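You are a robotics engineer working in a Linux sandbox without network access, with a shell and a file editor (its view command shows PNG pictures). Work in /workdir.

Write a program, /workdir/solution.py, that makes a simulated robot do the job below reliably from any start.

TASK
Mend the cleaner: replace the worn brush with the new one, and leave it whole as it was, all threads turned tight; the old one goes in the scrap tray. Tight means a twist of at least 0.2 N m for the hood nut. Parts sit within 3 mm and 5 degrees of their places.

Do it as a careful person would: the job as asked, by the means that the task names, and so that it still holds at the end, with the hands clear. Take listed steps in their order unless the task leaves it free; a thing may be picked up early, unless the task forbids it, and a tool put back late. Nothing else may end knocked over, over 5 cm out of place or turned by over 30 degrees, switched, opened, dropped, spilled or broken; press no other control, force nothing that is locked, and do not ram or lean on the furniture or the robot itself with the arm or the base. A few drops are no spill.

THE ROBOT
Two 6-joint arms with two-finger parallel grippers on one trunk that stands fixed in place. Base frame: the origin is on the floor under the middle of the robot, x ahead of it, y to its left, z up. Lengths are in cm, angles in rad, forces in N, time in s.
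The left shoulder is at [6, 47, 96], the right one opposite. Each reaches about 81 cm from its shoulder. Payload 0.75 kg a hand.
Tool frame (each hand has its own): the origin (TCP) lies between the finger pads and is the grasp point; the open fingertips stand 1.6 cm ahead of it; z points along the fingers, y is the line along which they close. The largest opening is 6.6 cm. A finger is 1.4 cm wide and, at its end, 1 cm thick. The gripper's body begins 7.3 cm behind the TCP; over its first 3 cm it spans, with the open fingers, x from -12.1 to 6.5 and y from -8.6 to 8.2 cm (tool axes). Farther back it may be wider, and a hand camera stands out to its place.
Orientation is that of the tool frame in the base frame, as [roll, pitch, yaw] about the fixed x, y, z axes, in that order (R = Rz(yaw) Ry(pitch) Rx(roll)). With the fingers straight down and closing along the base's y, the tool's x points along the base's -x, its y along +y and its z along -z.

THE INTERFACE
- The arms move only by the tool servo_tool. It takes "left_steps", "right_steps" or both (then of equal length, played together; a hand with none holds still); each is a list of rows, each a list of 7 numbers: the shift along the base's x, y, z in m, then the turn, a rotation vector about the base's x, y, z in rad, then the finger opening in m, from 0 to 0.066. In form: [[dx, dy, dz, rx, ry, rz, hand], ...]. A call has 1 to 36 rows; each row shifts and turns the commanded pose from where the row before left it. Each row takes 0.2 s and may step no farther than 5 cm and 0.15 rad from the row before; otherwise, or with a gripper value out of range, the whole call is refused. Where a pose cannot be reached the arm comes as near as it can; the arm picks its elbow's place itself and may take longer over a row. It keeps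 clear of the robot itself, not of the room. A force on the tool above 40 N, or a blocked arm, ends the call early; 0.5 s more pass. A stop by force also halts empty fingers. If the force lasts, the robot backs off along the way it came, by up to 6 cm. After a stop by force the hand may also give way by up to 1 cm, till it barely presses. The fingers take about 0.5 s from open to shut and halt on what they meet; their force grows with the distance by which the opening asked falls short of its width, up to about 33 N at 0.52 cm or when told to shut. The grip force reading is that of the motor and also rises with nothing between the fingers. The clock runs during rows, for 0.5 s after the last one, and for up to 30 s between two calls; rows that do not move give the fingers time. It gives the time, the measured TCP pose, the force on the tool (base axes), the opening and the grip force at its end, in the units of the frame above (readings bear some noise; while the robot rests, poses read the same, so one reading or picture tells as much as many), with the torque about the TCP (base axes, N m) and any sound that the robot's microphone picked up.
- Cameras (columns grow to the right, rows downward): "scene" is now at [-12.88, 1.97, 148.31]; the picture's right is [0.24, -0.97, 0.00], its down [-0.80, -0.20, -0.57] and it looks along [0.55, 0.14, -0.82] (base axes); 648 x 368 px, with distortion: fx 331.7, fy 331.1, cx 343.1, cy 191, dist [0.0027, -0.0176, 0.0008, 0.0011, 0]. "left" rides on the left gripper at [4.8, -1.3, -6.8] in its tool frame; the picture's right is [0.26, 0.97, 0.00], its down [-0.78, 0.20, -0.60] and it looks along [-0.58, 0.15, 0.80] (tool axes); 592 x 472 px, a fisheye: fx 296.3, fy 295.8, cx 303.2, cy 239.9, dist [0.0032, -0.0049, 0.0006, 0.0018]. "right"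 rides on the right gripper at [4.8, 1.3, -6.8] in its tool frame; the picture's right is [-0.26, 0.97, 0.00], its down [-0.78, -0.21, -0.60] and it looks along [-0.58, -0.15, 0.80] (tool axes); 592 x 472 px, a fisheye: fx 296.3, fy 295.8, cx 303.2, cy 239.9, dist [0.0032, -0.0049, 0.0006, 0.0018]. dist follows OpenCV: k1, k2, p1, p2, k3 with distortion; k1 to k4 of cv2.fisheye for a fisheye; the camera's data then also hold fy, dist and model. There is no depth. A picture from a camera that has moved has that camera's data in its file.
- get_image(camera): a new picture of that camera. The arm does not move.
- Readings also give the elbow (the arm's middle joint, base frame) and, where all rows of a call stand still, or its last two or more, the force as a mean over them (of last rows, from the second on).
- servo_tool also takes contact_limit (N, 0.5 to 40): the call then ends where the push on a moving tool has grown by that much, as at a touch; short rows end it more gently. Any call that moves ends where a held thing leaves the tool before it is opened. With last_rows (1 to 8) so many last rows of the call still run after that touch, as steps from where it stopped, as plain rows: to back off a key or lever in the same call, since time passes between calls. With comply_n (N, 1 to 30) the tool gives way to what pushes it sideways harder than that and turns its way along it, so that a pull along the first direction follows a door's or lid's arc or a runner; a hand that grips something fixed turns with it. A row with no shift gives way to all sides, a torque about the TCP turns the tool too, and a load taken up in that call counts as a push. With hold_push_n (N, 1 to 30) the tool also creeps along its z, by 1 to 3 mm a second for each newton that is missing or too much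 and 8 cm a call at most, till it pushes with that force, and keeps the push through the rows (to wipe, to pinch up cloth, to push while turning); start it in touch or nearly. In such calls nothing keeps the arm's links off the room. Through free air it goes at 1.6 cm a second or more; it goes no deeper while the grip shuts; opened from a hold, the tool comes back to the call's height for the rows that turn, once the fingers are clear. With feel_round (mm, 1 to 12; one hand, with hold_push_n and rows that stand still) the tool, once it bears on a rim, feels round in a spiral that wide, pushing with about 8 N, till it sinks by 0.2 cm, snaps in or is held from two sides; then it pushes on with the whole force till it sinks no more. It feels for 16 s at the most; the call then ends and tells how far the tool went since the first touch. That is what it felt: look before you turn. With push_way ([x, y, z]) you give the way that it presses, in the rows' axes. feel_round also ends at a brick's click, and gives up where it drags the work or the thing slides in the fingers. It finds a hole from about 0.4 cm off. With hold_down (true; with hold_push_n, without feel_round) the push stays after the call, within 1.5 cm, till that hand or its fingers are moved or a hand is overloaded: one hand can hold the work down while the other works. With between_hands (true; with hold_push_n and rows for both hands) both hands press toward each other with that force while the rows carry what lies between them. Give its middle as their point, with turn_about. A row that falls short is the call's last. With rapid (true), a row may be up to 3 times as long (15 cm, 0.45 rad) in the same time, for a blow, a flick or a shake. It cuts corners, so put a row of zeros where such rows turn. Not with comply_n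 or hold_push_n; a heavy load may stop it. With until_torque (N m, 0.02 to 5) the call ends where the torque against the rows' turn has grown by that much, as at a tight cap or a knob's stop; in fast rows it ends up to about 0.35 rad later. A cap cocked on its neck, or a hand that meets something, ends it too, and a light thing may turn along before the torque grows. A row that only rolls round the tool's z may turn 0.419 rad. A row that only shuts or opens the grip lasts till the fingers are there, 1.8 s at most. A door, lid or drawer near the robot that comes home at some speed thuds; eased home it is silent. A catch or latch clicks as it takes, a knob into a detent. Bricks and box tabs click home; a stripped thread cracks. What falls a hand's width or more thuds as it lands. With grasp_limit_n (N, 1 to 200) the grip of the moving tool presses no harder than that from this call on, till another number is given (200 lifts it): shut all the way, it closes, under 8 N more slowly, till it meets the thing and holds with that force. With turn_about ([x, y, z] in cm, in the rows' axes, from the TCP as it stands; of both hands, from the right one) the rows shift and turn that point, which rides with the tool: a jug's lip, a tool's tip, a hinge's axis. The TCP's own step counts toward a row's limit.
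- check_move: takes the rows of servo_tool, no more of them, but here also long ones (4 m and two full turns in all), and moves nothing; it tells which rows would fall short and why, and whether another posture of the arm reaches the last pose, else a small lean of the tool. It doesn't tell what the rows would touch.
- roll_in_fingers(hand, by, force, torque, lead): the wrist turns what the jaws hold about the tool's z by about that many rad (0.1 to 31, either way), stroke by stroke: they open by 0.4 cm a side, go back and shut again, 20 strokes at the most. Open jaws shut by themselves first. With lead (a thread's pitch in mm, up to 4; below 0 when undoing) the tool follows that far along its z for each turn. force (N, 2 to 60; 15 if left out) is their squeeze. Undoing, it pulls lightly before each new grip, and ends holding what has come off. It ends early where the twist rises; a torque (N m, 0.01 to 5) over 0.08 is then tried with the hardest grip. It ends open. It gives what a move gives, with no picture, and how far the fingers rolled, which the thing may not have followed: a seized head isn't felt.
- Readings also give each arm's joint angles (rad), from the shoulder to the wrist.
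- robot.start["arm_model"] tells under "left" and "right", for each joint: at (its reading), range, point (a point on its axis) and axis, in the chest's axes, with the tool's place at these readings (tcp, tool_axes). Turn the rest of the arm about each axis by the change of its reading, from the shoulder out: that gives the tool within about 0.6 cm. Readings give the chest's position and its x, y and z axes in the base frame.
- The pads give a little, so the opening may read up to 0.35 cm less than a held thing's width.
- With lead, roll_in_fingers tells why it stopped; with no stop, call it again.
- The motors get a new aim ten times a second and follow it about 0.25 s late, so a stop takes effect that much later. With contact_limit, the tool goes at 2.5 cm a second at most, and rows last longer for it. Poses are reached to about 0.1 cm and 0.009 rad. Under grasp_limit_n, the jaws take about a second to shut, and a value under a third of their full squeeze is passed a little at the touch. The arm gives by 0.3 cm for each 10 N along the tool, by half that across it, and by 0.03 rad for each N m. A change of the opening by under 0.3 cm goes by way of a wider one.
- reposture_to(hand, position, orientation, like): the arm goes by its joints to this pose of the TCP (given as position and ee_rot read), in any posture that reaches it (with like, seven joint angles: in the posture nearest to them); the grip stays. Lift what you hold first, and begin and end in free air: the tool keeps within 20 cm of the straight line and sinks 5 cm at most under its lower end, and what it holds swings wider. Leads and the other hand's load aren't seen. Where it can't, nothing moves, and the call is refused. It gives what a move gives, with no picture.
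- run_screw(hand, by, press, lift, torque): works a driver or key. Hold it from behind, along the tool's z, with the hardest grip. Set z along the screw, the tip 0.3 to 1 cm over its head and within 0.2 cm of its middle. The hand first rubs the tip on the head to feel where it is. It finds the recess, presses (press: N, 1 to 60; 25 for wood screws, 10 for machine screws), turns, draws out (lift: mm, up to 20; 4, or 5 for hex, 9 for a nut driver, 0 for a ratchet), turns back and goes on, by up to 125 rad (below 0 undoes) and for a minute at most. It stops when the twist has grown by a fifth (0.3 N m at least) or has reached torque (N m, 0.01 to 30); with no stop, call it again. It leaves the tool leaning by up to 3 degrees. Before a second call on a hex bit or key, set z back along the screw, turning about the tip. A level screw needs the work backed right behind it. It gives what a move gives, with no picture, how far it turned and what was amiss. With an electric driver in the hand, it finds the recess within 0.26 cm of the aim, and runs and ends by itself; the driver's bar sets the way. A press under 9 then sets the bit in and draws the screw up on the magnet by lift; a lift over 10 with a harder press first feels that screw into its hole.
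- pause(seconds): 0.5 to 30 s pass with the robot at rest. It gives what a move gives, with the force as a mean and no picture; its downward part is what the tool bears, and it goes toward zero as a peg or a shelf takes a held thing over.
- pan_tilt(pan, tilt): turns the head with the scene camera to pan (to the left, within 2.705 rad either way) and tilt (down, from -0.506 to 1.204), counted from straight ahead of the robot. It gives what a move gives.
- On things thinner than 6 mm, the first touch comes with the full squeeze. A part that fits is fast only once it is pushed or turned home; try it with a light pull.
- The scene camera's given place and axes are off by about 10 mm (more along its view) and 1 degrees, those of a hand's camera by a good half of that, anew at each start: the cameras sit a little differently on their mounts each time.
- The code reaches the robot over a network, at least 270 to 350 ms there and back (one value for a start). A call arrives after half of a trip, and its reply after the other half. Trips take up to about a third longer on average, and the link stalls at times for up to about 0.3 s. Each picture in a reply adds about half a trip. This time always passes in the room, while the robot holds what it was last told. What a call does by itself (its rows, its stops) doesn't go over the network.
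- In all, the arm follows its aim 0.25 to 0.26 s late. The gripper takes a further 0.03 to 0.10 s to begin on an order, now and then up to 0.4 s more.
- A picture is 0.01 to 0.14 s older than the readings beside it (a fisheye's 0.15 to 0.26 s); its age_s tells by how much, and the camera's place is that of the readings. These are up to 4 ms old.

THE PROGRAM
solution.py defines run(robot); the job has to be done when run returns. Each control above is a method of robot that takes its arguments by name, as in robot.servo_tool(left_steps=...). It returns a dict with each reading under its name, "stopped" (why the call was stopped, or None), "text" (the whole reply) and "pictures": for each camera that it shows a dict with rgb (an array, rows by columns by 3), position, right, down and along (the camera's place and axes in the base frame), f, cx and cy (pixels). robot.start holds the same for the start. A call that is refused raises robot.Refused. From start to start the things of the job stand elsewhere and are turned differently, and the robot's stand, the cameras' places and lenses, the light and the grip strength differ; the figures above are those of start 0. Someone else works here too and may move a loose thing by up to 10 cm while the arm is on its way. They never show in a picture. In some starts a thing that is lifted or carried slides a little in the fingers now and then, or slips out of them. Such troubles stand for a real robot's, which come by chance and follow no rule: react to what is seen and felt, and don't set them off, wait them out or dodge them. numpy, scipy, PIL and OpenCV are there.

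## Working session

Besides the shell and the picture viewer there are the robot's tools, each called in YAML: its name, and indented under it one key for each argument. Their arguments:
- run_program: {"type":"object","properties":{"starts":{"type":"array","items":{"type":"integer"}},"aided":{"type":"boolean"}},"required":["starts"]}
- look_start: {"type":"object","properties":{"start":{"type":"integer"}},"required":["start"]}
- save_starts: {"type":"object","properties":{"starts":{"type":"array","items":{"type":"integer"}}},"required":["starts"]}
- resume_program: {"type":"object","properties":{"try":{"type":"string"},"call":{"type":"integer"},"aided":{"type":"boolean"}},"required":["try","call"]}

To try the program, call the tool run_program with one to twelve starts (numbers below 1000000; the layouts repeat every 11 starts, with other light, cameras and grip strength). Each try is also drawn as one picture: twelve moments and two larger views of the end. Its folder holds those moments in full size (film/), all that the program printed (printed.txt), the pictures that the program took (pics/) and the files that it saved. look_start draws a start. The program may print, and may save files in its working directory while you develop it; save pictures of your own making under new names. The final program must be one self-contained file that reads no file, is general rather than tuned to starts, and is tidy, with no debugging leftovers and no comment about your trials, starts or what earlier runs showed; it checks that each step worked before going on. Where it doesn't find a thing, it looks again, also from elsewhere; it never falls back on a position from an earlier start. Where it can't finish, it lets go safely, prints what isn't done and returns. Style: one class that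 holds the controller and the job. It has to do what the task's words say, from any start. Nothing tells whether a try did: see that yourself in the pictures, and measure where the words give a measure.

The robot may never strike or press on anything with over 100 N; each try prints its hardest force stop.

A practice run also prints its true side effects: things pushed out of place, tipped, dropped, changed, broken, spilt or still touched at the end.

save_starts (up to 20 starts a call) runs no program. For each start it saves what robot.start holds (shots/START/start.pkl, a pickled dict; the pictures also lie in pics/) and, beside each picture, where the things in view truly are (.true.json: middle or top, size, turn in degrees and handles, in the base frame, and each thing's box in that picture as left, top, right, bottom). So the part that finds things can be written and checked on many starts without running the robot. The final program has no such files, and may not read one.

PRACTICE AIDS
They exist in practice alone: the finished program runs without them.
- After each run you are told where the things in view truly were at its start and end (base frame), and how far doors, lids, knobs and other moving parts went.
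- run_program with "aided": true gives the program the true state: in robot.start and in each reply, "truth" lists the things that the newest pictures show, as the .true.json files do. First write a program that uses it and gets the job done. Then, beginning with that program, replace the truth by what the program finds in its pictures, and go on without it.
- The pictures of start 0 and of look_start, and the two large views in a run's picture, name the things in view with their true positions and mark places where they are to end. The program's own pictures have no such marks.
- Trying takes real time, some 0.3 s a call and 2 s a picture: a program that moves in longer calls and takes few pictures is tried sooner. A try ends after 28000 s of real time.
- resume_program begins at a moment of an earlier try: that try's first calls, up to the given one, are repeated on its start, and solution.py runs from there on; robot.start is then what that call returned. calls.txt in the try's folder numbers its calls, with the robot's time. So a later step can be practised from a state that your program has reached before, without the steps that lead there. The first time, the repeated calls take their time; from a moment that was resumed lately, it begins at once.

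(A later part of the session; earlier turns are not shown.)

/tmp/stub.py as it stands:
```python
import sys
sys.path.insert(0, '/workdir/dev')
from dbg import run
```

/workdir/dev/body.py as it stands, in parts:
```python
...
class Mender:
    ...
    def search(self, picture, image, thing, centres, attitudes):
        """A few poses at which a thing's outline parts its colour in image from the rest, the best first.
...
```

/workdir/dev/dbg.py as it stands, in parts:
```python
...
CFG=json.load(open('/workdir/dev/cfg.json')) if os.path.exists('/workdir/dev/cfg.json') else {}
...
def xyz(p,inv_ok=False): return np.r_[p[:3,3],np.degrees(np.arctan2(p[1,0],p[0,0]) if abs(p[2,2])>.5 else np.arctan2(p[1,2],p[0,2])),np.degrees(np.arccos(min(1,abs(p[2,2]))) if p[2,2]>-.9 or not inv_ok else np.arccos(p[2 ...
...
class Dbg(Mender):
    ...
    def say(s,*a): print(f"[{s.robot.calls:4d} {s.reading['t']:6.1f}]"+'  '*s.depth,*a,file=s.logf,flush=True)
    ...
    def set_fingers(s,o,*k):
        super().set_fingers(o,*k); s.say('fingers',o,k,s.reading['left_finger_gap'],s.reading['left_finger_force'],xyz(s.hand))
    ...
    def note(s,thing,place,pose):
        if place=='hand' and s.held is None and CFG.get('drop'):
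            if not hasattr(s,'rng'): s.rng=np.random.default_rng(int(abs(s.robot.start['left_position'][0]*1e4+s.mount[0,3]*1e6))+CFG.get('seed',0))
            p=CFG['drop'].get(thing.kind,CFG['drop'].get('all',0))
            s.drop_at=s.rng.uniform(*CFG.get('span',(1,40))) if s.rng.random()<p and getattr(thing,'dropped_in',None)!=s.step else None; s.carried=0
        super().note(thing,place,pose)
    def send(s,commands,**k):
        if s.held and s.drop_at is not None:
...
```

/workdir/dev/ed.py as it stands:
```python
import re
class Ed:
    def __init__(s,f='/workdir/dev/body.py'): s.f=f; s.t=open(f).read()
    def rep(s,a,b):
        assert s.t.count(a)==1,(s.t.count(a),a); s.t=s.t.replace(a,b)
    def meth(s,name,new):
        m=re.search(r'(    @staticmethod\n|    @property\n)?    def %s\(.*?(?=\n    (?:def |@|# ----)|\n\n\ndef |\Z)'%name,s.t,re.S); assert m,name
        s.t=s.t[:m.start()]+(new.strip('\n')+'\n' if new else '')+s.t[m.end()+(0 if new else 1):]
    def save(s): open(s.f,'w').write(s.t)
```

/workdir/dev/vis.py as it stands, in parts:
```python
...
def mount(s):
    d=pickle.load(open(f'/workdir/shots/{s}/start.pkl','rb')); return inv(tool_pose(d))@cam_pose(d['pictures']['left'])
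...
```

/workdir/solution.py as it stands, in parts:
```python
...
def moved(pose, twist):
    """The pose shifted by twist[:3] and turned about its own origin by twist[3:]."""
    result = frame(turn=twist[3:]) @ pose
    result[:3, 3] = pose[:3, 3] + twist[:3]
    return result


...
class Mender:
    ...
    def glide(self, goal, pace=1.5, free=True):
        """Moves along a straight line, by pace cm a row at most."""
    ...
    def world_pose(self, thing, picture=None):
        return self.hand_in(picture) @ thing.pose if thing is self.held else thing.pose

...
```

View /workdir/runs/042_start310/film.png

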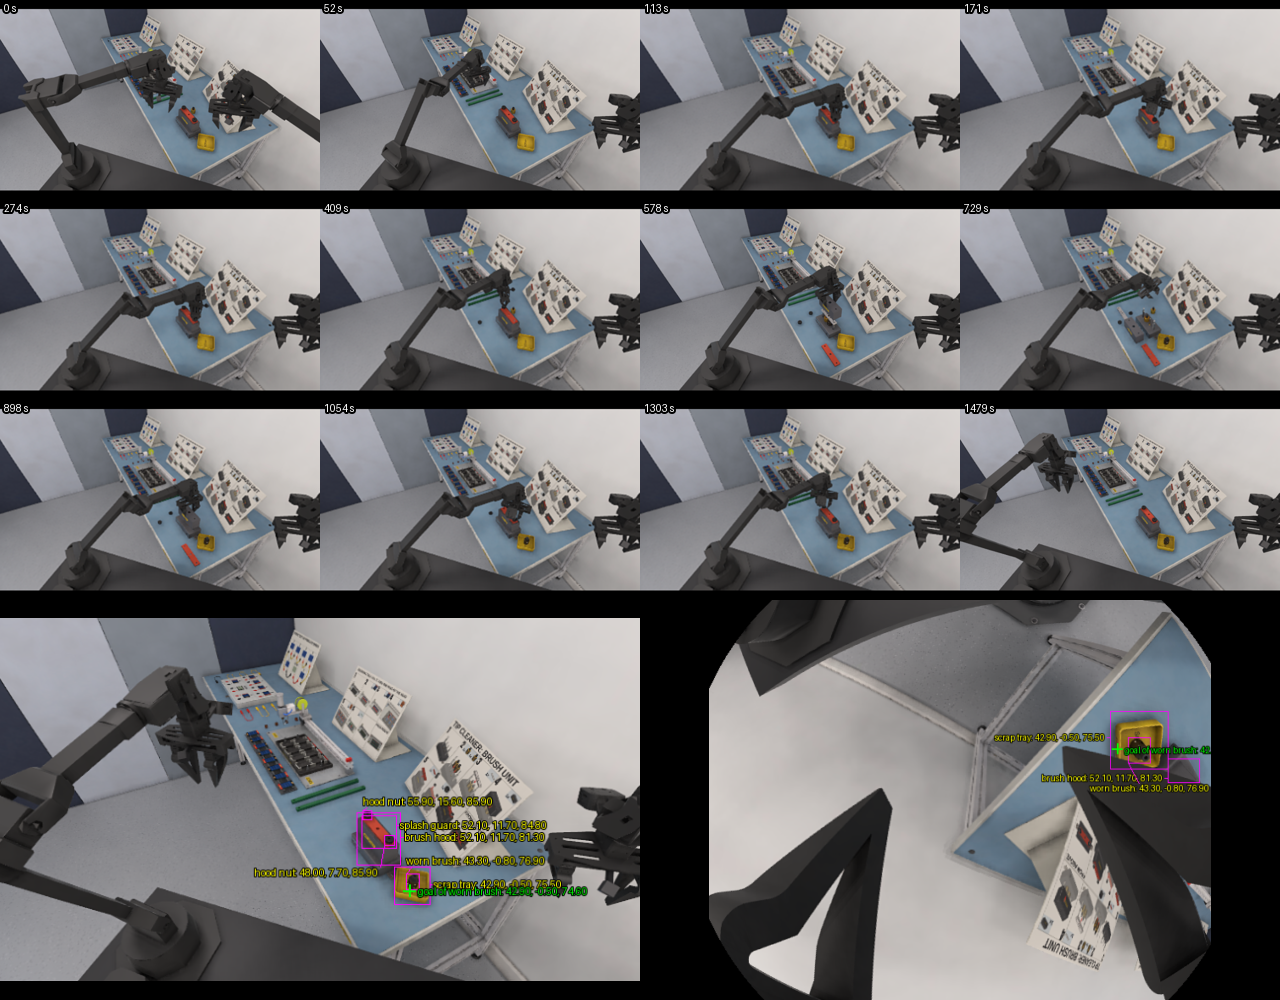

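```bash
cd /workdir/runs; cat 042_start301/calls.txt | sed -n '1,6p;600,604p' | cut -c1-200; python3 - <<'E'
import glob,re
for f in sorted(glob.glob('041*/log.txt')):
    L=open(f).read().split('\n'); out=[]; cur=None
    for l in L:
        if '> turn_tight' in l: cur=[]
        elif cur is not None:
            m=re.search(r'twist (\S+)',l)
            if m: cur.append(float(m.group(1)))
            elif 'TRUE' not in l and '!!' not in l:
                out.append(cur); cur=None
    print(f[4:12],[' '.join('%d'%round(100*x) for x in c) for c in out if c and max(c)>0.2])
E
```

```text
1 2.0 s reposture_to
2 3.7 s reposture_to
3 5.0 s servo_tool
4 5.3 s get_image
5 6.7 s servo_tool
6 7.0 s get_image
600 1335.6 s servo_tool
601 1340.9 s servo_tool
602 1342.7 s servo_tool
603 1344.0 s servo_tool
604 1345.2 s servo_tool
start163 ['22 20 23 26 23 32 28 39 41', '21 20 20 26 23 29 29 31 37 41']
start164 ['23 19 24 27 28 31 31 37 38 45', '19 20 21 24 27 26 33 32 35 32 26 26']
start165 ['43 50', '25 22 25 28 31 35 33 37 35 31 22 27']
start166 ['22 27 32 34 35 36 40', '16 19 20 25 28 28 27 36 34 39 38']
start167 []
start168 []
start169 ['21 24 27 31 35 34 39 36 33 36 27 26', '15 13 20 18 19 20 20 25 26 31 34 33']
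start170 ['14 16 19 22 22 23 24 28 28 31 35 37', '16 20 15 18 19 24 23 28 28 36 33 36']
start171 ['34 38 28 34 35 37 50', '17 19 19 20 25 27 29 28 29 42 39']
start172 ['14 14 21 18 24 26 31 29 31 33 37 39', '14 12 18 14 20 19 21 24 27 29 33 36']
start173 ['15 21 23 26 26 22 30 30 34 36 32 30', '11 16 20 17 22 24 26 31 34 30 36 39']
start174 ['18 24 27 30 31 35 36 38 46', '15 18 21 28 19 22 29 28 28 32 36 34']
```

```bash
cd /workdir/runs; ls -d */ | cut -c1-3 | uniq -c | tr '\n' ' '; df -h /workdir | tail -1; cat ../dev/drops.py; grep -l "left the fingers" */log.txt | tr '\n' ' '
```

```text
      1 003       1 004       6 005       1 006       3 007       2 008       1 009       1 010       1 011       1 012       1 013       1 014       1 015       1 016       1 017       1 018       2 019       1 020       1 021       1 022       4 023       4 024      12 025      12 026      12 027       4 028      12 029      12 030      12 036      12 037      12 038       1 039      12 040      12 041      12 042 /dev/vda        252G  9.6G   72G  12% /
import sys,re
for r in sys.argv[1:]:
    L=open(r+'/log.txt').read().split('\n')
    for i,l in enumerate(L):
        m=re.search(r'MISHAP the (.*) left the fingers',l)
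        if not m: continue
        k=m.group(1); d=[x for x in L[max(0,i-4):i] if 'DROP' in x]; step=[x for x in L[:i] if '== step' in x][-1].split()[-1]
        nm={'nut':'hood nut','hood':'brush hood','guard':'splash guard','bridge':'bearing bridge','brush':'new brush'}.get(k,k)
        tr=[];end='FAIL'; mis=[]
        for x in L[i+1:]:
            if 'TRUE '+nm in x and len(tr)<1 and not any('fingers 0' in y for y in mis): tr.append(x.split(nm)[1])
            if 'fingers 0' in x: mis.append(x)
            if 'MISHAP' in x: end+='|'+x.split('MISHAP')[1][5:25]
            if '== step' in x: end=end.replace('FAIL','ok'); break
        print(r[-12:],l[1:5],'step',step,k,re.sub(' +',' ',d[0].split('after')[1]) if d else 'NATURAL','->',*tr,end[:50])
018_start0/log.txt 025_start110/log.txt 026_start112/log.txt 026_start113/log.txt 026_start114/log.txt 026_start115/log.txt 026_start116/log.txt 026_start117/log.txt 026_start118/log.txt 026_start119/log.txt 026_start120/log.txt 026_start121/log.txt 026_start123/log.txt 027_start122/log.txt 027_start124/log.txt 027_start129/log.txt 027_start132/log.txt 028_start124/log.txt 028_start129/log.txt 029_start110/log.txt 029_start114/log.txt 029_start124/log.txt 029_start125/log.txt 029_start132/log.txt 030_start139/log.txt 030_start140/log.txt 030_start141/log.txt 030_start145/log.txt 030_start147/log.txt 030_start148/log.txt 030_start159/log.txt 037_start160/log.txt 037_start162/log.txt 040_start152/log.txt 041_start165/log.txt 041_start168/log.txt 041_start171/log.txt 
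```

```bash
cd /workdir/runs; python3 ../dev/drops.py $(grep -l "left the fingers" 02[5789]*/log.txt 03*/log.txt 04*/log.txt | xargs -n1 dirname) | grep NATURAL | sed 's/NATURAL//; s/_start/:/' | cut -c1-150
```

```text
025:110  199 step 4 hood  -> FAIL|hand has no room at |hand has no room at |han
027:122  221 step 4 hood  -> FAIL|hood wasn't found|hood wasn't found|hand has 
027:124  329 step 10 hood  ->  [(-8.06, 10.89, 3.1, 1.0, 0)] ok
027:129  183 step 3 guard  -> ok
027:129  251 step 7 worn brush  -> FAIL|hand has no room at |hand has no room at |han
027:132  319 step 10 hood  ->  [(-0.07, 9.83, 3.1, 1.0, 0)] ok
028:124  190 step 3 guard  ->  [(8.77, 18.1, 0.4, 0.0, 180)] ok
028:124  302 step 9 bridge  -> FAIL|bridge wasn't found|bridge wasn't found|bridg
028:129  300 step 9 bridge  ->  [(20.72, 8.41, 0.9, 0.0, 158)] ok
028:129  368 step 10 hood  ->  [(-4.1, 8.06, 3.1, 1.0, 1)] ok
029:110  218 step 5 bridge  -> ok
029:110  515 step 13 nut  -> ok
029:114  212 step 4 hood  ->  [(-0.0, -0.0, 7.4, 0.0, 0)] ok
029:124  219 step 5 bridge  ->  [(0.07, -0.07, 9.7, 0.0, 0)] ok
029:124  298 step 9 bridge  -> ok
029:124  375 step 11 guard  ->  [(2.4, 13.01, 0.4, -1.0, 0)] ok|guard has moved
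029:125  245 step 7 worn brush  -> ok|worn brush left the 
029:125  262 step 7 worn brush  ->  [(-11.03, 3.54, 2.3, 0.0, 0)] ok
029:132  296 step 9 bridge  ->  [(-16.83, -11.46, 0.4, -3.0, 0)] ok|hand has no room at |hand has no room at |bridg
029:132  491 step 9 bridge  ->  [(-16.4, -9.62, 0.4, 17.0, 0)] ok
030:139  200 step 3 guard  -> ok
030:140  222 step 4 hood  ->  [(-0.0, -0.14, 7.7, 0.0, 0)] ok
030:140  281 step 6 brush  -> FAIL|hand has no room at |hand has no room at |han
030:141  336 step 6 bridge  -> FAIL
030:145  316 step 6 brush  -> FAIL
030:147  230 step 5 bridge  ->  [(-0.07, -0.07, 9.7, 0.0, 0)] ok
030:148  330 step 6 hood  ->  [(20.22, -14.71, 21.3, 95.0, 37)] FAIL|ped in row 11 (left |brush wasn't found|brush
030:159  295 step 6 brush  -> FAIL|bridge has moved
037:162  272 step 1 brush  -> FAIL
040:152   32 step 0 brush  ->  [(17.54, 8.34, 2.4, 41.0, 0)] FAIL
041:165  267 step 8 brush  ->  [(14.42, 14.14, 2.3, 158.0, 0)] ok
041:168  242 step 7 worn brush  -> FAIL|worn brush wasn't fo|worn brush wasn't fo|wor
041:171  209 step 4 hood  ->  [(0.0, 9.62, 3.1, 0.0, 0)] ok
```

```bash
cd /workdir/runs; for r in 025_start110 027_start122 027_start124 027_start129 027_start132 028_start124 028_start129 029_start110 029_start114 029_start124 029_start125 029_start132 030_start139 030_start140 030_start147 041_start165 041_start168 041_start171; do grep -B8 "MISHAP.*left the fingers" $r/log.txt | grep -E "fingers 0|MISHAP|!!" | sed -E 's/ +/ /g' | cut -c1-190 | sed "s/^/${r:0:3}:${r: -3} /"; done | head -80
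```

```text
025:110 [ 198 432.8] fingers 0 {} 5.15 33.1 [ 0.32 -0.01 9.87 -179.94 0.12]
025:110 [ 199 432.8] !! servo_tool stopped in row 10 (left hand): the held thing left the tool; the commanded pose is now the measured one []
025:110 [ 199 435.6] MISHAP the hood left the fingers
027:122 [ 220 482.2] fingers 0 {} 5.18 33.0 [ 0.37 0.06 9.81 -179.51 0.37]
027:122 [ 221 482.2] !! servo_tool stopped in row 12 (left hand): the held thing left the tool; the commanded pose is now the measured one []
027:122 [ 221 485.3] MISHAP the hood left the fingers
027:124 [ 328 695.6] fingers 0 {} 5.16 32.8 [ -7.78 10.79 5.8 -179.09 0.25]
027:124 [ 329 695.6] !! servo_tool stopped in row 11 (left hand): the held thing left the tool; the commanded pose is now the measured one []
027:124 [ 329 698.5] MISHAP the hood left the fingers
027:129 [ 182 394.1] fingers 0 {} 3.11 33.0 [ 0.36 0.02 12.13 -179.8 0.06]
027:129 [ 183 394.1] !! servo_tool stopped in row 9 (left hand): the held thing left the tool; the commanded pose is now the measured one []
027:129 [ 183 396.7] MISHAP the guard left the fingers
027:129 [ 250 536.6] fingers 0 {} 1.44 33.1 [ -1.39 0.06 9.35 179.8 0.26]
027:129 [ 251 540.1] MISHAP the worn brush left the fingers
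027:132 [ 318 692.5] fingers 0 {} 5.15 33.4 [ 0.36 10.82 5.58 -179.33 0.22]
027:132 [ 319 692.5] !! servo_tool stopped in row 12 (left hand): the held thing left the tool; the commanded pose is now the measured one []
027:132 [ 319 695.6] MISHAP the hood left the fingers
028:124 [ 190 410.7] !! servo_tool stopped in row 13 (left hand): the held thing left the tool; the commanded pose is now the measured one ['heard: thud']
028:124 [ 190 417.4] MISHAP the guard left the fingers
028:124 [ 301 649.1] fingers 0 {} 2.37 32.8 [ 17.48 8.87 1.93 179.88 0.26]
028:124 [ 302 649.1] !! servo_tool stopped in row 14 (left hand): the held thing left the tool; the commanded pose is now the measured one []
028:124 [ 302 652.7] MISHAP the bridge left the fingers
028:129 [ 299 654.2] fingers 0 {} 2.33 32.7 [ 21.17 4.8 2.18 -179.88 5.67]
028:129 [ 300 654.2] !! servo_tool stopped in row 14 (left hand): the held thing left the tool; the commanded pose is now the measured one []
028:129 [ 300 657.8] MISHAP the bridge left the fingers
028:129 [ 367 821.0] fingers 0 {} 5.18 32.7 [ -3.64 7.79 5.88 -178.19 0.36]
028:129 [ 368 821.0] !! servo_tool stopped in row 12 (left hand): the held thing left the tool; the commanded pose is now the measured one []
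028:129 [ 368 824.1] MISHAP the hood left the fingers
029:110 [ 217 506.4] fingers 0 (10,) 2.38 9.7 [ 0.46 0. 11.2 -179.78 0.15]
029:110 [ 218 506.4] !! servo_tool stopped in row 10 (left hand): the held thing left the tool; the commanded pose is now the measured one []
029:110 [ 218 509.5] MISHAP the bridge left the fingers
029:110 [ 514 1148.5] fingers 0 (10,) 2.41 8.6 [ -16.05 15.79 2.21 -179.96 0.16]
029:110 [ 515 1148.5] !! servo_tool stopped in row 13 (left hand): the held thing left the tool; the commanded pose is now the measured one []
029:110 [ 515 1152.0] MISHAP the nut left the fingers
029:114 [ 211 508.1] fingers 0 (10,) 5.19 10.1 [ 0.51 0.02 9.92 179.95 0.22]
029:114 [ 212 508.1] !! servo_tool stopped in row 10 (left hand): the held thing left the tool; the commanded pose is now the measured one []
029:114 [ 212 510.9] MISHAP the hood left the fingers
029:124 [ 218 505.1] fingers 0 (10,) 2.38 9.5 [ 0.51 -0.07 11.12 -179.91 0.43]
029:124 [ 219 505.1] !! servo_tool stopped in row 10 (left hand): the held thing left the tool; the commanded pose is now the measured one []
029:124 [ 219 508.3] MISHAP the bridge left the fingers
029:124 [ 297 676.5] fingers 0 (10,) 2.37 10.1 [ 18.6 8.73 1.85 -179.96 0.41]
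029:124 [ 298 676.5] !! servo_tool stopped in row 13 (left hand): the held thing left the tool; the commanded pose is now the measured one []
029:124 [ 298 679.9] MISHAP the bridge left the fingers
029:124 [ 374 831.7] fingers 0 (10,) 3.16 10.0 [ 9.33 14.94 1.88 -179.85 0.48]
029:124 [ 375 831.7] !! servo_tool stopped in row 12 (left hand): the held thing left the tool; the commanded pose is now the measured one []
029:124 [ 375 834.9] MISHAP the guard left the fingers
029:125 [ 244 598.6] fingers 0 (10,) 1.5 8.8 [ -1.43 0.01 9.34 -179.86 0.05]
029:125 [ 245 598.6] !! servo_tool stopped in row 11 (left hand): the held thing left the tool; the commanded pose is now the measured one []
029:125 [ 245 601.7] MISHAP the worn brush left the fingers
029:125 [ 258 627.9] fingers 0 (10,) 1.49 9.5 [ -1.44 0. 9.52 179.98 0.13]
029:125 [ 262 634.4] !! servo_tool stopped in row 11 (left hand): the held thing left the tool; the commanded pose is now the measured one ['heard: thud']
029:125 [ 262 637.3] MISHAP the worn brush left the fingers
029:132 [ 295 684.0] fingers 0 (10,) 2.39 10.0 [ -16.58 -6.01 1.71 -179.66 0.25]
029:132 [ 296 684.0] !! servo_tool stopped in row 16 (left hand): the held thing left the tool; the commanded pose is now the measured one ['heard: thud']
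029:132 [ 296 688.4] MISHAP the bridge left the fingers
029:132 [ 490 1205.5] fingers 0 (10,) 2.37 9.0 [ -16.12 -9.15 2.06 -169.17 13.25]
029:132 [ 491 1205.5] !! servo_tool stopped in row 11 (left hand): the held thing left the tool; the commanded pose is now the measured one []
029:132 [ 491 1208.6] MISHAP the bridge left the fingers
030:139 [ 200 466.4] !! servo_tool stopped in row 8 (left hand): the held thing left the tool; the commanded pose is now the measured one ['heard: thud']
030:139 [ 200 468.7] MISHAP the guard left the fingers
030:140 [ 221 496.4] fingers 0 (10,) 5.2 8.6 [ 0.41 -0.09 9.87 179.91 0.2 ]
030:140 [ 222 496.4] !! servo_tool stopped in row 11 (left hand): the held thing left the tool; the commanded pose is now the measured one []
030:140 [ 222 499.3] MISHAP the hood left the fingers
030:140 [ 280 619.2] !! servo_tool None ['heard: thud']
030:140 [ 281 623.9] MISHAP the brush left the fingers
030:147 [ 229 538.5] fingers 0 (10,) 2.37 9.3 [ 0.43 -0.03 11.56 179.92 0.12]
030:147 [ 230 538.5] !! servo_tool stopped in row 4 (left hand): the held thing left the tool; the commanded pose is now the measured one []
030:147 [ 230 540.1] MISHAP the bridge left the fingers
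041:165 [ 266 634.3] fingers 0 (10,) 1.41 9.4 [ 15.03 13.8 4.92 179.64 0.29]
041:165 [ 267 634.3] !! servo_tool stopped in row 10 (left hand): the held thing left the tool; the commanded pose is now the measured one []
041:165 [ 267 637.1] MISHAP the brush left the fingers
041:168 [ 241 567.8] fingers 0 (10,) 1.51 8.9 [ -1.37 0.1 9.45 179.94 0.1 ]
041:168 [ 242 567.8] !! servo_tool stopped in row 13 (left hand): the held thing left the tool; the commanded pose is now the measured one []
041:168 [ 242 571.5] MISHAP the worn brush left the fingers
041:171 [ 209 505.2] !! servo_tool stopped in row 11 (left hand): the held thing left the tool; the commanded pose is now the measured one ['heard: thud']
041:171 [ 209 508.1] MISHAP the hood left the fingers
```

```bash
cd /workdir/dev; python3 - <<'E'
from ed import Ed
d=Ed('/workdir/dev/dbg.py')
d.rep('''        super().note(thing,place,pose)
''','''        if place=='hand' and s.held is None and CFG.get('fling'):
            if not hasattr(s,'rng'): s.rng=np.random.default_rng(int(abs(s.robot.start['left_position'][0]*1e4+s.mount[0,3]*1e6))+CFG.get('seed',0))
            s.fling=s.rng.random()<CFG['fling'].get(thing.kind,CFG['fling'].get('all',0)) and getattr(thing,'dropped_in',None)!=s.step and not (thing.kind=='nut' and s.step>11 and thing.place=='cleaner')
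        super().note(thing,place,pose)
    fling=False
    def rise(s):
        super().rise()
        if s.held and s.fling:
            s.fling=False; t=s.held; t.dropped_in=s.step; h=s.hand; a=s.rng.uniform(0,2*np.pi); d=s.rng.uniform(0,CFG.get('kick',3))
            tilt=s.rng.normal(0,.1,2)*(t.kind!='hood' or .4)
            try: s.glide(moved(h,np.r_[d*np.cos(a),d*np.sin(a),0,tilt,0]),free=False)
            except RuntimeError: pass
            s.say('DROP',t.kind,'after %.1f'%d,'at',xyz(s.world_pose(t)))
            s.set_fingers(t.width+1); s.set_fingers(0); s.held=None; s.glide(h,free=False); s.held=t
            raise RuntimeError(f'the {t.kind} left the fingers')
''')
d.save()
E
echo '{"truth":1,"fling":{"all":0.3,"nut":0.15}}' > cfg.json; cp /tmp/stub.py ../solution.py; python3 -c "import dbg"
```

```text
(no output)
```

run_program:
  starts: [175,176,177,178,179,180,181,182,183,184,185,186]
  aided: true

```text
start 175: the program ran to its end; ended at 1205 s after 317 calls; force stops 0; side effects: none; picture: runs/043_start175/film.png
truly, at the start (base frame, cm): new brush middle [56.3, 38.2, 76.3], turned 62.0 degrees; brush hood middle [55.5, 15.2, 81.3], turned -135.0 degrees; splash guard middle [55.5, 15.2, 84.8], turned -135.0 degrees; hood nut middle [59.5, 19.2, 85.9], turned -135.0 degrees; hood nut middle [51.5, 11.2, 85.9], turned -135.0 degrees; scrap top [44.3, 6.0, 74.6], turned -162.0 degrees; scrap tray middle [44.3, 6.0, 75.5], turned -162.0 degrees; leaflet middle [74.1, -4.8, 87.3], turned -144.0 degrees
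truly, at the end (base frame, cm): new brush middle [56.3, 38.2, 76.3], turned 62.0 degrees; bearing bridge middle [55.5, 15.2, 83.7], turned -135.0 degrees; brush hood middle [55.4, 17.1, 84.3], turned -147.0 degrees; splash guard middle [36.3, 13.1, 74.4], turned -135.0 degrees; hood nut middle [62.7, 42.1, 74.7], turned -29.0 degrees; hood nut middle [39.4, -1.3, 74.7], turned -72.0 degrees; scrap top [44.3, 6.0, 74.6], turned -162.0 degrees
Trying again: the hood left the fingers.
Trying again: the hood wasn't found.
Trying again: the hood wasn't found.
Trying again: the hood wasn't found.
Stopped: the hood wasn't found. Not done: take off the hood; take off the bridge; tell the worn brush from the good one; put the worn brush in the tra
calls 317 t 1204.7 real 2134 cpu 522

start 176: the program ran to its end; ended at 1449 s after 622 calls; force stops 0; side effects: none; picture: runs/043_start176/film.png
truly, at the start (base frame, cm): new brush middle [52.4, 38.8, 76.3], turned 24.0 degrees; brush hood middle [52.0, 18.7, 81.3], turned -135.0 degrees; splash guard middle [52.0, 18.7, 84.8], turned -135.0 degrees; hood nut middle [55.9, 22.7, 85.9], turned -135.0 degrees; hood nut middle [48.0, 14.8, 85.9], turned -135.0 degrees; scrap top [34.3, 11.0, 74.4], turned -135.0 degrees; scrap tray middle [34.3, 11.0, 75.2], turned -135.0 degrees
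truly, at the end (base frame, cm): bearing bridge middle [52.1, 18.7, 83.7], turned -135.0 degrees; brush hood middle [52.1, 18.7, 81.3], turned -135.0 degrees; splash guard middle [52.0, 18.7, 84.8], turned -135.0 degrees; hood nut middle [55.9, 22.7, 85.9], turned -48.0 degrees; hood nut middle [48.0, 14.8, 85.9], turned -30.0 degrees; worn brush middle [34.2, 11.0, 76.7], turned -135.0 degrees; scrap top [34.3, 10.9, 74.4], turned -135.0 degrees
Trying again: the guard left the fingers.
Trying again: the hood left the fingers.
The cleaner is mended.
calls 622 t 1449.2 real 1523 cpu 129

start 177: the program ran to its end; ended at 1528 s after 658 calls; force stops 0; side effects: none; picture: runs/043_start177/film.png
truly, at the start (base frame, cm): new brush middle [42.3, 15.6, 76.3], turned 53.0 degrees; brush hood middle [52.0, 11.7, 81.3], turned -135.0 degrees; splash guard middle [52.0, 11.7, 84.8], turned -135.0 degrees; hood nut middle [55.9, 15.6, 85.9], turned -135.0 degrees; hood nut middle [48.0, 7.7, 85.9], turned -135.0 degrees; scrap top [34.3, 3.9, 74.4], turned -135.0 degrees; scrap tray middle [34.3, 3.9, 75.2], turned -135.0 degrees
truly, at the end (base frame, cm): bearing bridge middle [52.0, 11.6, 83.7], turned -135.0 degrees; brush hood middle [52.0, 11.7, 81.3], turned -135.0 degrees; splash guard middle [52.0, 11.6, 84.8], turned -135.0 degrees; hood nut middle [55.9, 15.6, 85.9], turned -35.0 degrees; hood nut middle [48.0, 7.7, 85.9], turned -35.0 degrees; worn brush middle [34.8, 4.0, 76.7], turned -135.0 degrees; scrap top [34.3, 3.9, 74.4], turned -135.0 degrees; scrap tray middle [34.3, 3.9, 75.2], turned -135.0 degrees
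Trying again: the guard left the fingers.
Trying again: the brush left the fingers.
Trying again: the brush has moved.
The cleaner is mended.
calls 658 t 1528.2 real 1585 cpu 132

start 178: the program ran to its end; ended at 675 s after 274 calls; force stops 4, the hardest at 50 N; side effects: none; picture: runs/043_start178/film.png
truly, at the start (base frame, cm): new brush middle [65.5, 11.0, 76.3], turned -133.0 degrees; brush hood middle [52.0, 11.7, 81.3], turned -135.0 degrees; splash guard middle [52.0, 11.7, 84.8], turned -135.0 degrees; hood nut middle [55.9, 15.6, 85.9], turned -135.0 degrees; hood nut middle [48.0, 7.7, 85.9], turned -135.0 degrees; scrap top [42.9, -0.5, 74.6], turned 5.0 degrees; scrap tray middle [42.9, -0.6, 75.5], turned 5.0 degrees
truly, at the end (base frame, cm): fitted brush middle [53.2, 12.8, 80.7], turned -138.0 degrees; new brush middle [65.5, 11.0, 76.3], turned -133.0 degrees; bearing bridge middle [51.9, 11.7, 83.7], turned -135.0 degrees; brush hood middle [51.5, 12.1, 82.7], turned -135.0 degrees; splash guard middle [33.9, 5.8, 74.4], turned -135.0 degrees; hood nut middle [60.1, 24.9, 74.7], turned -71.0 degrees; hood nut middle [49.9, 29.2, 74.7], turned -74.0 degrees; scrap top [42.9, -0.5, 74.6], turned 5.0 degrees; scrap tray middle [42.9, -0.6, 75.5], turned 5.0 degrees
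Trying again: the hood left the fingers.
Trying again: stopped in row 7 (left hand): the force on the tool passed its limit at 50 N (the readings are from after the stop); the commanded pose 
Trying again: stopped in row 8 (left hand): the force on the tool passed its limit at 47 N (the readings are from after the stop); the commanded pose 
Trying again: stopped in row 7 (left hand): the force on the tool passed its limit at 47 N (the readings are from after the stop); the commanded pose 
Stopped: stopped in row 8 (left hand): the force on the tool passed its limit at 46 N (the readings are from after the stop); the commanded pose is no
calls 274 t 675.1 real 873 cpu 107

start 179: the program ran to its end; ended at 2332 s after 1063 calls; force stops 0; side effects: none; picture: runs/043_start179/film.png
truly, at the start (base frame, cm): new brush middle [48.3, 27.8, 76.3], turned -99.0 degrees; brush hood middle [52.0, 18.7, 81.3], turned -135.0 degrees; splash guard middle [52.0, 18.7, 84.8], turned -135.0 degrees; hood nut middle [55.9, 22.7, 85.9], turned -135.0 degrees; hood nut middle [48.0, 14.8, 85.9], turned -135.0 degrees; scrap top [41.5, 9.4, 74.8], turned 154.0 degrees; scrap tray middle [41.5, 9.3, 75.6], turned 154.0 degrees
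truly, at the end (base frame, cm): bearing bridge middle [52.0, 18.7, 83.7], turned -135.0 degrees; brush hood middle [52.1, 18.7, 81.3], turned -135.0 degrees; splash guard middle [52.0, 18.6, 84.8], turned -135.0 degrees; hood nut middle [62.0, 17.7, 74.7], turned -89.0 degrees; hood nut middle [48.0, 14.8, 85.9], turned -38.0 degrees; worn brush middle [41.8, 9.1, 77.1], turned -130.0 degrees; scrap top [41.5, 9.3, 74.8], turned 153.0 degrees
Trying again: the nut left the fingers.
Trying again: the hood left the fingers.
Trying again: the guard left the fingers.
Trying again: the fingers missed the nut.
Trying again: the fingers missed the nut.
Trying again: the fingers missed the nut.
Trying again: a nut didn't come tight on its seat.
Trying again: the fingers missed the nut.
Trying again: the hand has no room at the nut.
Trying again: the hand has no room at the nut.
Stopped: the hand has no room at the nut. Not done: screw a nut on tight; check the cleaner.
calls 1063 t 2331.4 real 2731 cpu 623

start 180: the program ran to its end; ended at 1390 s after 353 calls; force stops 0; side effects: none; picture: runs/043_start180/film.png
truly, at the start (base frame, cm): new brush middle [41.1, 14.0, 76.3], turned 1.0 degrees; brush hood middle [52.0, 11.7, 81.3], turned -135.0 degrees; splash guard middle [52.0, 11.7, 84.8], turned -135.0 degrees; hood nut middle [55.9, 15.6, 85.9], turned -135.0 degrees; hood nut middle [48.0, 7.7, 85.9], turned -135.0 degrees; scrap top [34.3, 3.9, 74.4], turned -135.0 degrees; scrap tray middle [34.3, 3.9, 75.2], turned -135.0 degrees
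truly, at the end (base frame, cm): fitted brush middle [53.2, 12.9, 80.7], turned -135.0 degrees; new brush middle [41.1, 14.0, 76.3], turned 1.0 degrees; bearing bridge middle [51.9, 11.7, 83.7], turned -135.0 degrees; brush hood middle [50.6, -11.7, 77.0], turned 138.0 degrees; splash guard middle [63.1, 28.5, 74.4], turned -135.0 degrees; hood nut middle [60.8, 34.2, 74.7], turned -67.0 degrees; hood nut middle [57.1, 30.5, 74.7], turned -73.0 degrees; worn brush middle [50.8, 10.5, 80.7], turned -135.0 degrees; scrap top [34.3, 3.9, 74.4], turned -135.0 degrees; scrap tray middle [34.3, 3.9, 75.2], turned -135.0 degrees
Trying again: the hood left the fingers.
Trying again: the hood wasn't found.
Trying again: the hood wasn't found.
Trying again: the hood wasn't found.
Stopped: the hood wasn't found. Not done: take off the hood; take off the bridge; tell the worn brush from the good one; put the worn brush in the tra
calls 353 t 1390.1 real 2370 cpu 623

start 181: the program ran to its end; ended at 474 s after 145 calls; force stops 0; side effects: none; picture: runs/043_start181/film.png
truly, at the start (base frame, cm): new brush middle [54.9, 27.6, 76.3], turned 62.0 degrees; brush hood middle [52.0, 11.7, 81.3], turned -135.0 degrees; splash guard middle [52.0, 11.7, 84.8], turned -135.0 degrees; hood nut middle [55.9, 15.6, 85.9], turned -135.0 degrees; hood nut middle [48.0, 7.7, 85.9], turned -135.0 degrees; scrap top [34.3, 3.9, 74.4], turned -135.0 degrees; scrap tray middle [34.3, 3.9, 75.2], turned -135.0 degrees
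truly, at the end (base frame, cm): new brush middle [54.9, 27.6, 76.3], turned 62.0 degrees; brush hood middle [52.0, 11.7, 81.3], turned -135.0 degrees; splash guard middle [52.0, 11.7, 84.8], turned -135.0 degrees; hood nut middle [55.9, 15.6, 85.9], turned -135.0 degrees; hood nut middle [61.2, -6.7, 75.2], turned 105.0 degrees; scrap top [33.9, 1.6, 74.4], turned -135.0 degrees; scrap tray middle [33.9, 1.6, 75.2], turned -135.0 degrees
Trying again: the nut left the fingers.
Trying again: the nut left the fingers.
Trying again: the hand has no room at the nut.
Trying again: the hand has no room at the nut.
Stopped: the hand has no room at the nut. Not done: take off the nut; take off the nut; take off the guard; take off the hood; take off the bridge; te
calls 145 t 474.1 real 1724 cpu 484

start 182: the program ran to its end; ended at 1366 s after 350 calls; force stops 0; side effects: none; picture: runs/043_start182/film.png
truly, at the start (base frame, cm): new brush middle [53.6, 38.5, 76.3], turned 60.0 degrees; brush hood middle [48.4, 22.3, 81.3], turned -135.0 degrees; splash guard middle [48.4, 22.3, 84.8], turned -135.0 degrees; hood nut middle [52.4, 26.2, 85.9], turned -135.0 degrees; hood nut middle [44.5, 18.3, 85.9], turned -135.0 degrees; scrap top [30.8, 14.5, 74.4], turned -135.0 degrees; hold-down bar middle [69.7, 43.5, 74.6], turned -46.0 degrees; scrap tray middle [30.8, 14.5, 75.2], turned -135.0 degrees; hold-down bar middle [73.2, 47.0, 74.6], turned -45.0 degrees
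truly, at the end (base frame, cm): fitted brush middle [49.7, 23.5, 80.7], turned -128.0 degrees; new brush middle [53.6, 38.5, 76.3], turned 60.0 degrees; bearing bridge middle [48.5, 22.2, 83.7], turned -135.0 degrees; brush hood middle [41.5, 41.1, 76.9], turned -137.0 degrees; splash guard middle [52.2, 45.4, 74.4], turned -134.0 degrees; hood nut middle [36.0, 6.7, 74.7], turned -89.0 degrees; hood nut middle [61.6, 36.1, 74.7], turned -56.0 degrees; worn brush middle [47.2, 21.1, 80.7], turned -135.0 degrees; scrap top [30.8, 14.5, 74.4], turned -135.0 degrees
Trying again: the guard left the fingers.
Trying again: the hood left the fingers.
Trying again: the hood wasn't found.
Trying again: the hood wasn't found.
Trying again: the hood wasn't found.
Stopped: the hood wasn't found. Not done: take off the hood; take off the bridge; tell the worn brush from the good one; put the worn brush in the tra
calls 350 t 1365.4 real 2373 cpu 611

start 183: the program ran to its end; ended at 1103 s after 377 calls; force stops 0; side effects: bu brush1 on the floor; picture: runs/043_start183/film.png
truly, at the start (base frame, cm): new brush middle [50.6, 28.8, 76.3], turned 52.0 degrees; brush hood middle [55.5, 15.2, 81.3], turned -135.0 degrees; splash guard middle [55.5, 15.2, 84.8], turned -135.0 degrees; hood nut middle [59.5, 19.2, 85.9], turned -135.0 degrees; hood nut middle [51.5, 11.2, 85.9], turned -135.0 degrees; scrap top [42.2, 9.4, 74.6], turned -134.0 degrees; scrap tray middle [42.2, 9.4, 75.5], turned -134.0 degrees
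truly, at the end (base frame, cm): fitted brush middle [56.7, 16.4, 80.7], turned -135.0 degrees; new brush middle [50.9, 21.6, 1.5], turned 6.0 degrees; bearing bridge middle [58.5, 37.8, 74.4], turned -135.0 degrees; brush hood middle [41.3, 22.3, 77.0], turned -135.0 degrees; splash guard middle [62.2, 32.7, 74.4], turned -135.0 degrees; hood nut middle [37.8, 1.6, 74.7], turned -34.0 degrees; hood nut middle [33.7, 5.9, 74.7], turned -77.0 degrees; worn brush middle [42.4, 9.5, 76.9], turned -135.0 degrees; scrap top [42.2, 9.4, 74.6], turned -134.0 degrees
Trying again: the brush left the fingers.
Trying again: the brush wasn't found.
Trying again: the brush wasn't found.
Trying again: the brush wasn't found.
Stopped: the brush wasn't found. Not done: fit the brush; fit the bridge; fit the hood; fit the guard; screw a nut on tight; screw a nut on tight; che
calls 377 t 1102.8 real 1739 cpu 315

start 184: the program ran to its end; ended at 1171 s after 306 calls; force stops 0; side effects: none; picture: runs/043_start184/film.png
truly, at the start (base frame, cm): new brush middle [38.0, 9.5, 76.3], turned -131.0 degrees; brush hood middle [52.0, 11.7, 81.3], turned -135.0 degrees; splash guard middle [52.0, 11.7, 84.8], turned -135.0 degrees; hood nut middle [55.9, 15.6, 85.9], turned -135.0 degrees; hood nut middle [48.0, 7.7, 85.9], turned -135.0 degrees; scrap top [52.9, -0.6, 74.4], turned 110.0 degrees; scrap tray middle [52.9, -0.6, 75.2], turned 110.0 degrees
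truly, at the end (base frame, cm): fitted brush middle [53.2, 12.9, 80.7], turned -136.0 degrees; new brush middle [38.0, 9.5, 76.3], turned -131.0 degrees; bearing bridge middle [51.9, 11.6, 83.7], turned -134.0 degrees; brush hood middle [55.9, 20.3, 81.3], turned -100.0 degrees; splash guard middle [58.6, 30.6, 74.4], turned -135.0 degrees; hood nut middle [33.6, 5.6, 74.7], turned -51.0 degrees; worn brush middle [50.8, 10.5, 80.7], turned -135.0 degrees; scrap top [52.9, -0.6, 74.4], turned 110.0 degrees
Trying again: the hood left the fingers.
Trying again: the hood wasn't found.
Trying again: the hood wasn't found.
Trying again: the hood wasn't found.
Stopped: the hood wasn't found. Not done: take off the hood; take off the bridge; tell the worn brush from the good one; put the worn brush in the tra
calls 306 t 1170.5 real 2102 cpu 503

start 185: the program ran to its end; ended at 1346 s after 498 calls; force stops 0; side effects: bu nut1 on the floor; picture: runs/043_start185/film.png
truly, at the start (base frame, cm): new brush middle [59.3, 38.0, 76.3], turned -85.0 degrees; brush hood middle [52.0, 18.7, 81.3], turned -135.0 degrees; splash guard middle [52.0, 18.7, 84.8], turned -135.0 degrees; hood nut middle [55.9, 22.7, 85.9], turned -135.0 degrees; hood nut middle [48.0, 14.8, 85.9], turned -135.0 degrees; scrap top [34.3, 11.0, 74.4], turned -135.0 degrees; scrap tray middle [34.3, 11.0, 75.2], turned -135.0 degrees
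truly, at the end (base frame, cm): fitted brush middle [53.2, 20.0, 80.7], turned -135.0 degrees; new brush middle [50.8, 17.5, 80.7], turned -85.0 degrees; bearing bridge middle [52.1, 18.7, 83.7], turned -135.0 degrees; brush hood middle [52.1, 18.7, 81.3], turned -135.0 degrees; splash guard middle [52.0, 18.7, 84.8], turned -135.0 degrees; hood nut middle [61.2, 32.2, 74.7], turned -88.0 degrees; hood nut middle [50.4, 32.7, 0.7], turned -154.0 degrees; worn brush middle [34.6, 11.0, 76.7], turned -135.0 degrees; scrap top [34.3, 11.0, 74.4], turned -135.0 degrees
Trying again: the nut left the fingers.
Trying again: the nut wasn't found.
Trying again: the nut wasn't found.
Trying again: the nut wasn't found.
Stopped: the nut wasn't found. Not done: screw a nut on tight; screw a nut on tight; check the cleaner.
calls 498 t 1345.9 real 1965 cpu 315

start 186: the program ran to its end; ended at 304 s after 120 calls; force stops 0; side effects: bu nut1 on the floor; picture: runs/043_start186/film.png
truly, at the start (base frame, cm): new brush middle [56.3, 38.2, 76.3], turned 62.0 degrees; brush hood middle [55.5, 15.2, 81.3], turned -135.0 degrees; splash guard middle [55.5, 15.2, 84.8], turned -135.0 degrees; hood nut middle [59.5, 19.2, 85.9], turned -135.0 degrees; hood nut middle [51.5, 11.2, 85.9], turned -135.0 degrees; scrap top [44.3, 6.0, 74.6], turned -162.0 degrees; scrap tray middle [44.3, 6.0, 75.5], turned -162.0 degrees; leaflet middle [74.1, -4.8, 87.3], turned -144.0 degrees
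truly, at the end (base frame, cm): new brush middle [56.3, 38.2, 76.3], turned 62.0 degrees; bearing bridge middle [55.5, 15.2, 83.7], turned -135.0 degrees; brush hood middle [55.5, 15.2, 81.3], turned -135.0 degrees; splash guard middle [55.5, 15.2, 84.8], turned -135.0 degrees; hood nut middle [59.5, 19.2, 85.9], turned -135.0 degrees; hood nut middle [-15.9, 49.0, 1.3], turned 155.0 degrees; scrap top [44.3, 6.0, 74.6], turned -162.0 degrees
Trying again: the nut left the fingers.
Trying again: a pose is out of the arm's reach.
Trying again: a pose is out of the arm's reach.
Trying again: a pose is out of the arm's reach.
Stopped: a pose is out of the arm's reach. Not done: take off the nut; take off the nut; take off the guard; take off the hood; take off the bridge; t
calls 120 t 303.6 real 372 cpu 51
```

```bash
cd /workdir/runs; python3 ../dev/drops.py 043* | sed 's/_start/:/' | cut -c1-190; ../dev/sl 043_start179 0 9999 120 | grep -E "== step|MISHAP|DROP|!!"
```

```text
[0 0.0] == step 0
[21 55.3] == step 1
[100 247.8] == step 2
[169 414.6] DROP nut after 0.6 at [6.07 -0.14 15.05 71.73 7.58]
[170 414.6] !! servo_tool None ['heard: thud']
[172 419.6] MISHAP Trying again: the nut left the fingers.
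[201 504.1] == step 3
[219 544.1] == step 4
[237 584.6] == step 5
[255 624.0] == step 6
[257 629.6] == step 7
[277 677.7] == step 8
[298 726.5] == step 9
[320 772.3] == step 10
[330 791.8] !! servo_tool stopped in row 13 (left hand): the held thing left the tool; the commanded pose is now the mea
[330 795.3] MISHAP Trying again: the hood left the fingers.
[361 869.2] == step 11
[372 895.7] DROP guard after 2.4 at [15.77 10.37 14.31 -0.32 6.6 ]
[375 901.2] MISHAP Trying again: the guard left the fingers.
[415 979.9] == step 12
[548 1283.6] == step 13
[626 1481.4] MISHAP Trying again: the fingers missed the nut.
[635 1496.2] MISHAP Trying again: the fingers missed the nut.
[644 1511.0] MISHAP Trying again: the fingers missed the nut.
[1019 2155.1] MISHAP Trying again: a nut didn't come tight on its seat.
[1039 2196.8] !! servo_tool None ['heard: thud']
[1045 2211.8] MISHAP Trying again: the fingers missed the nut.
[1052 2225.1] MISHAP Trying again: the hand has no room at the nut.
[1056 2260.6] MISHAP Trying again: the hand has no room at the nut.
```

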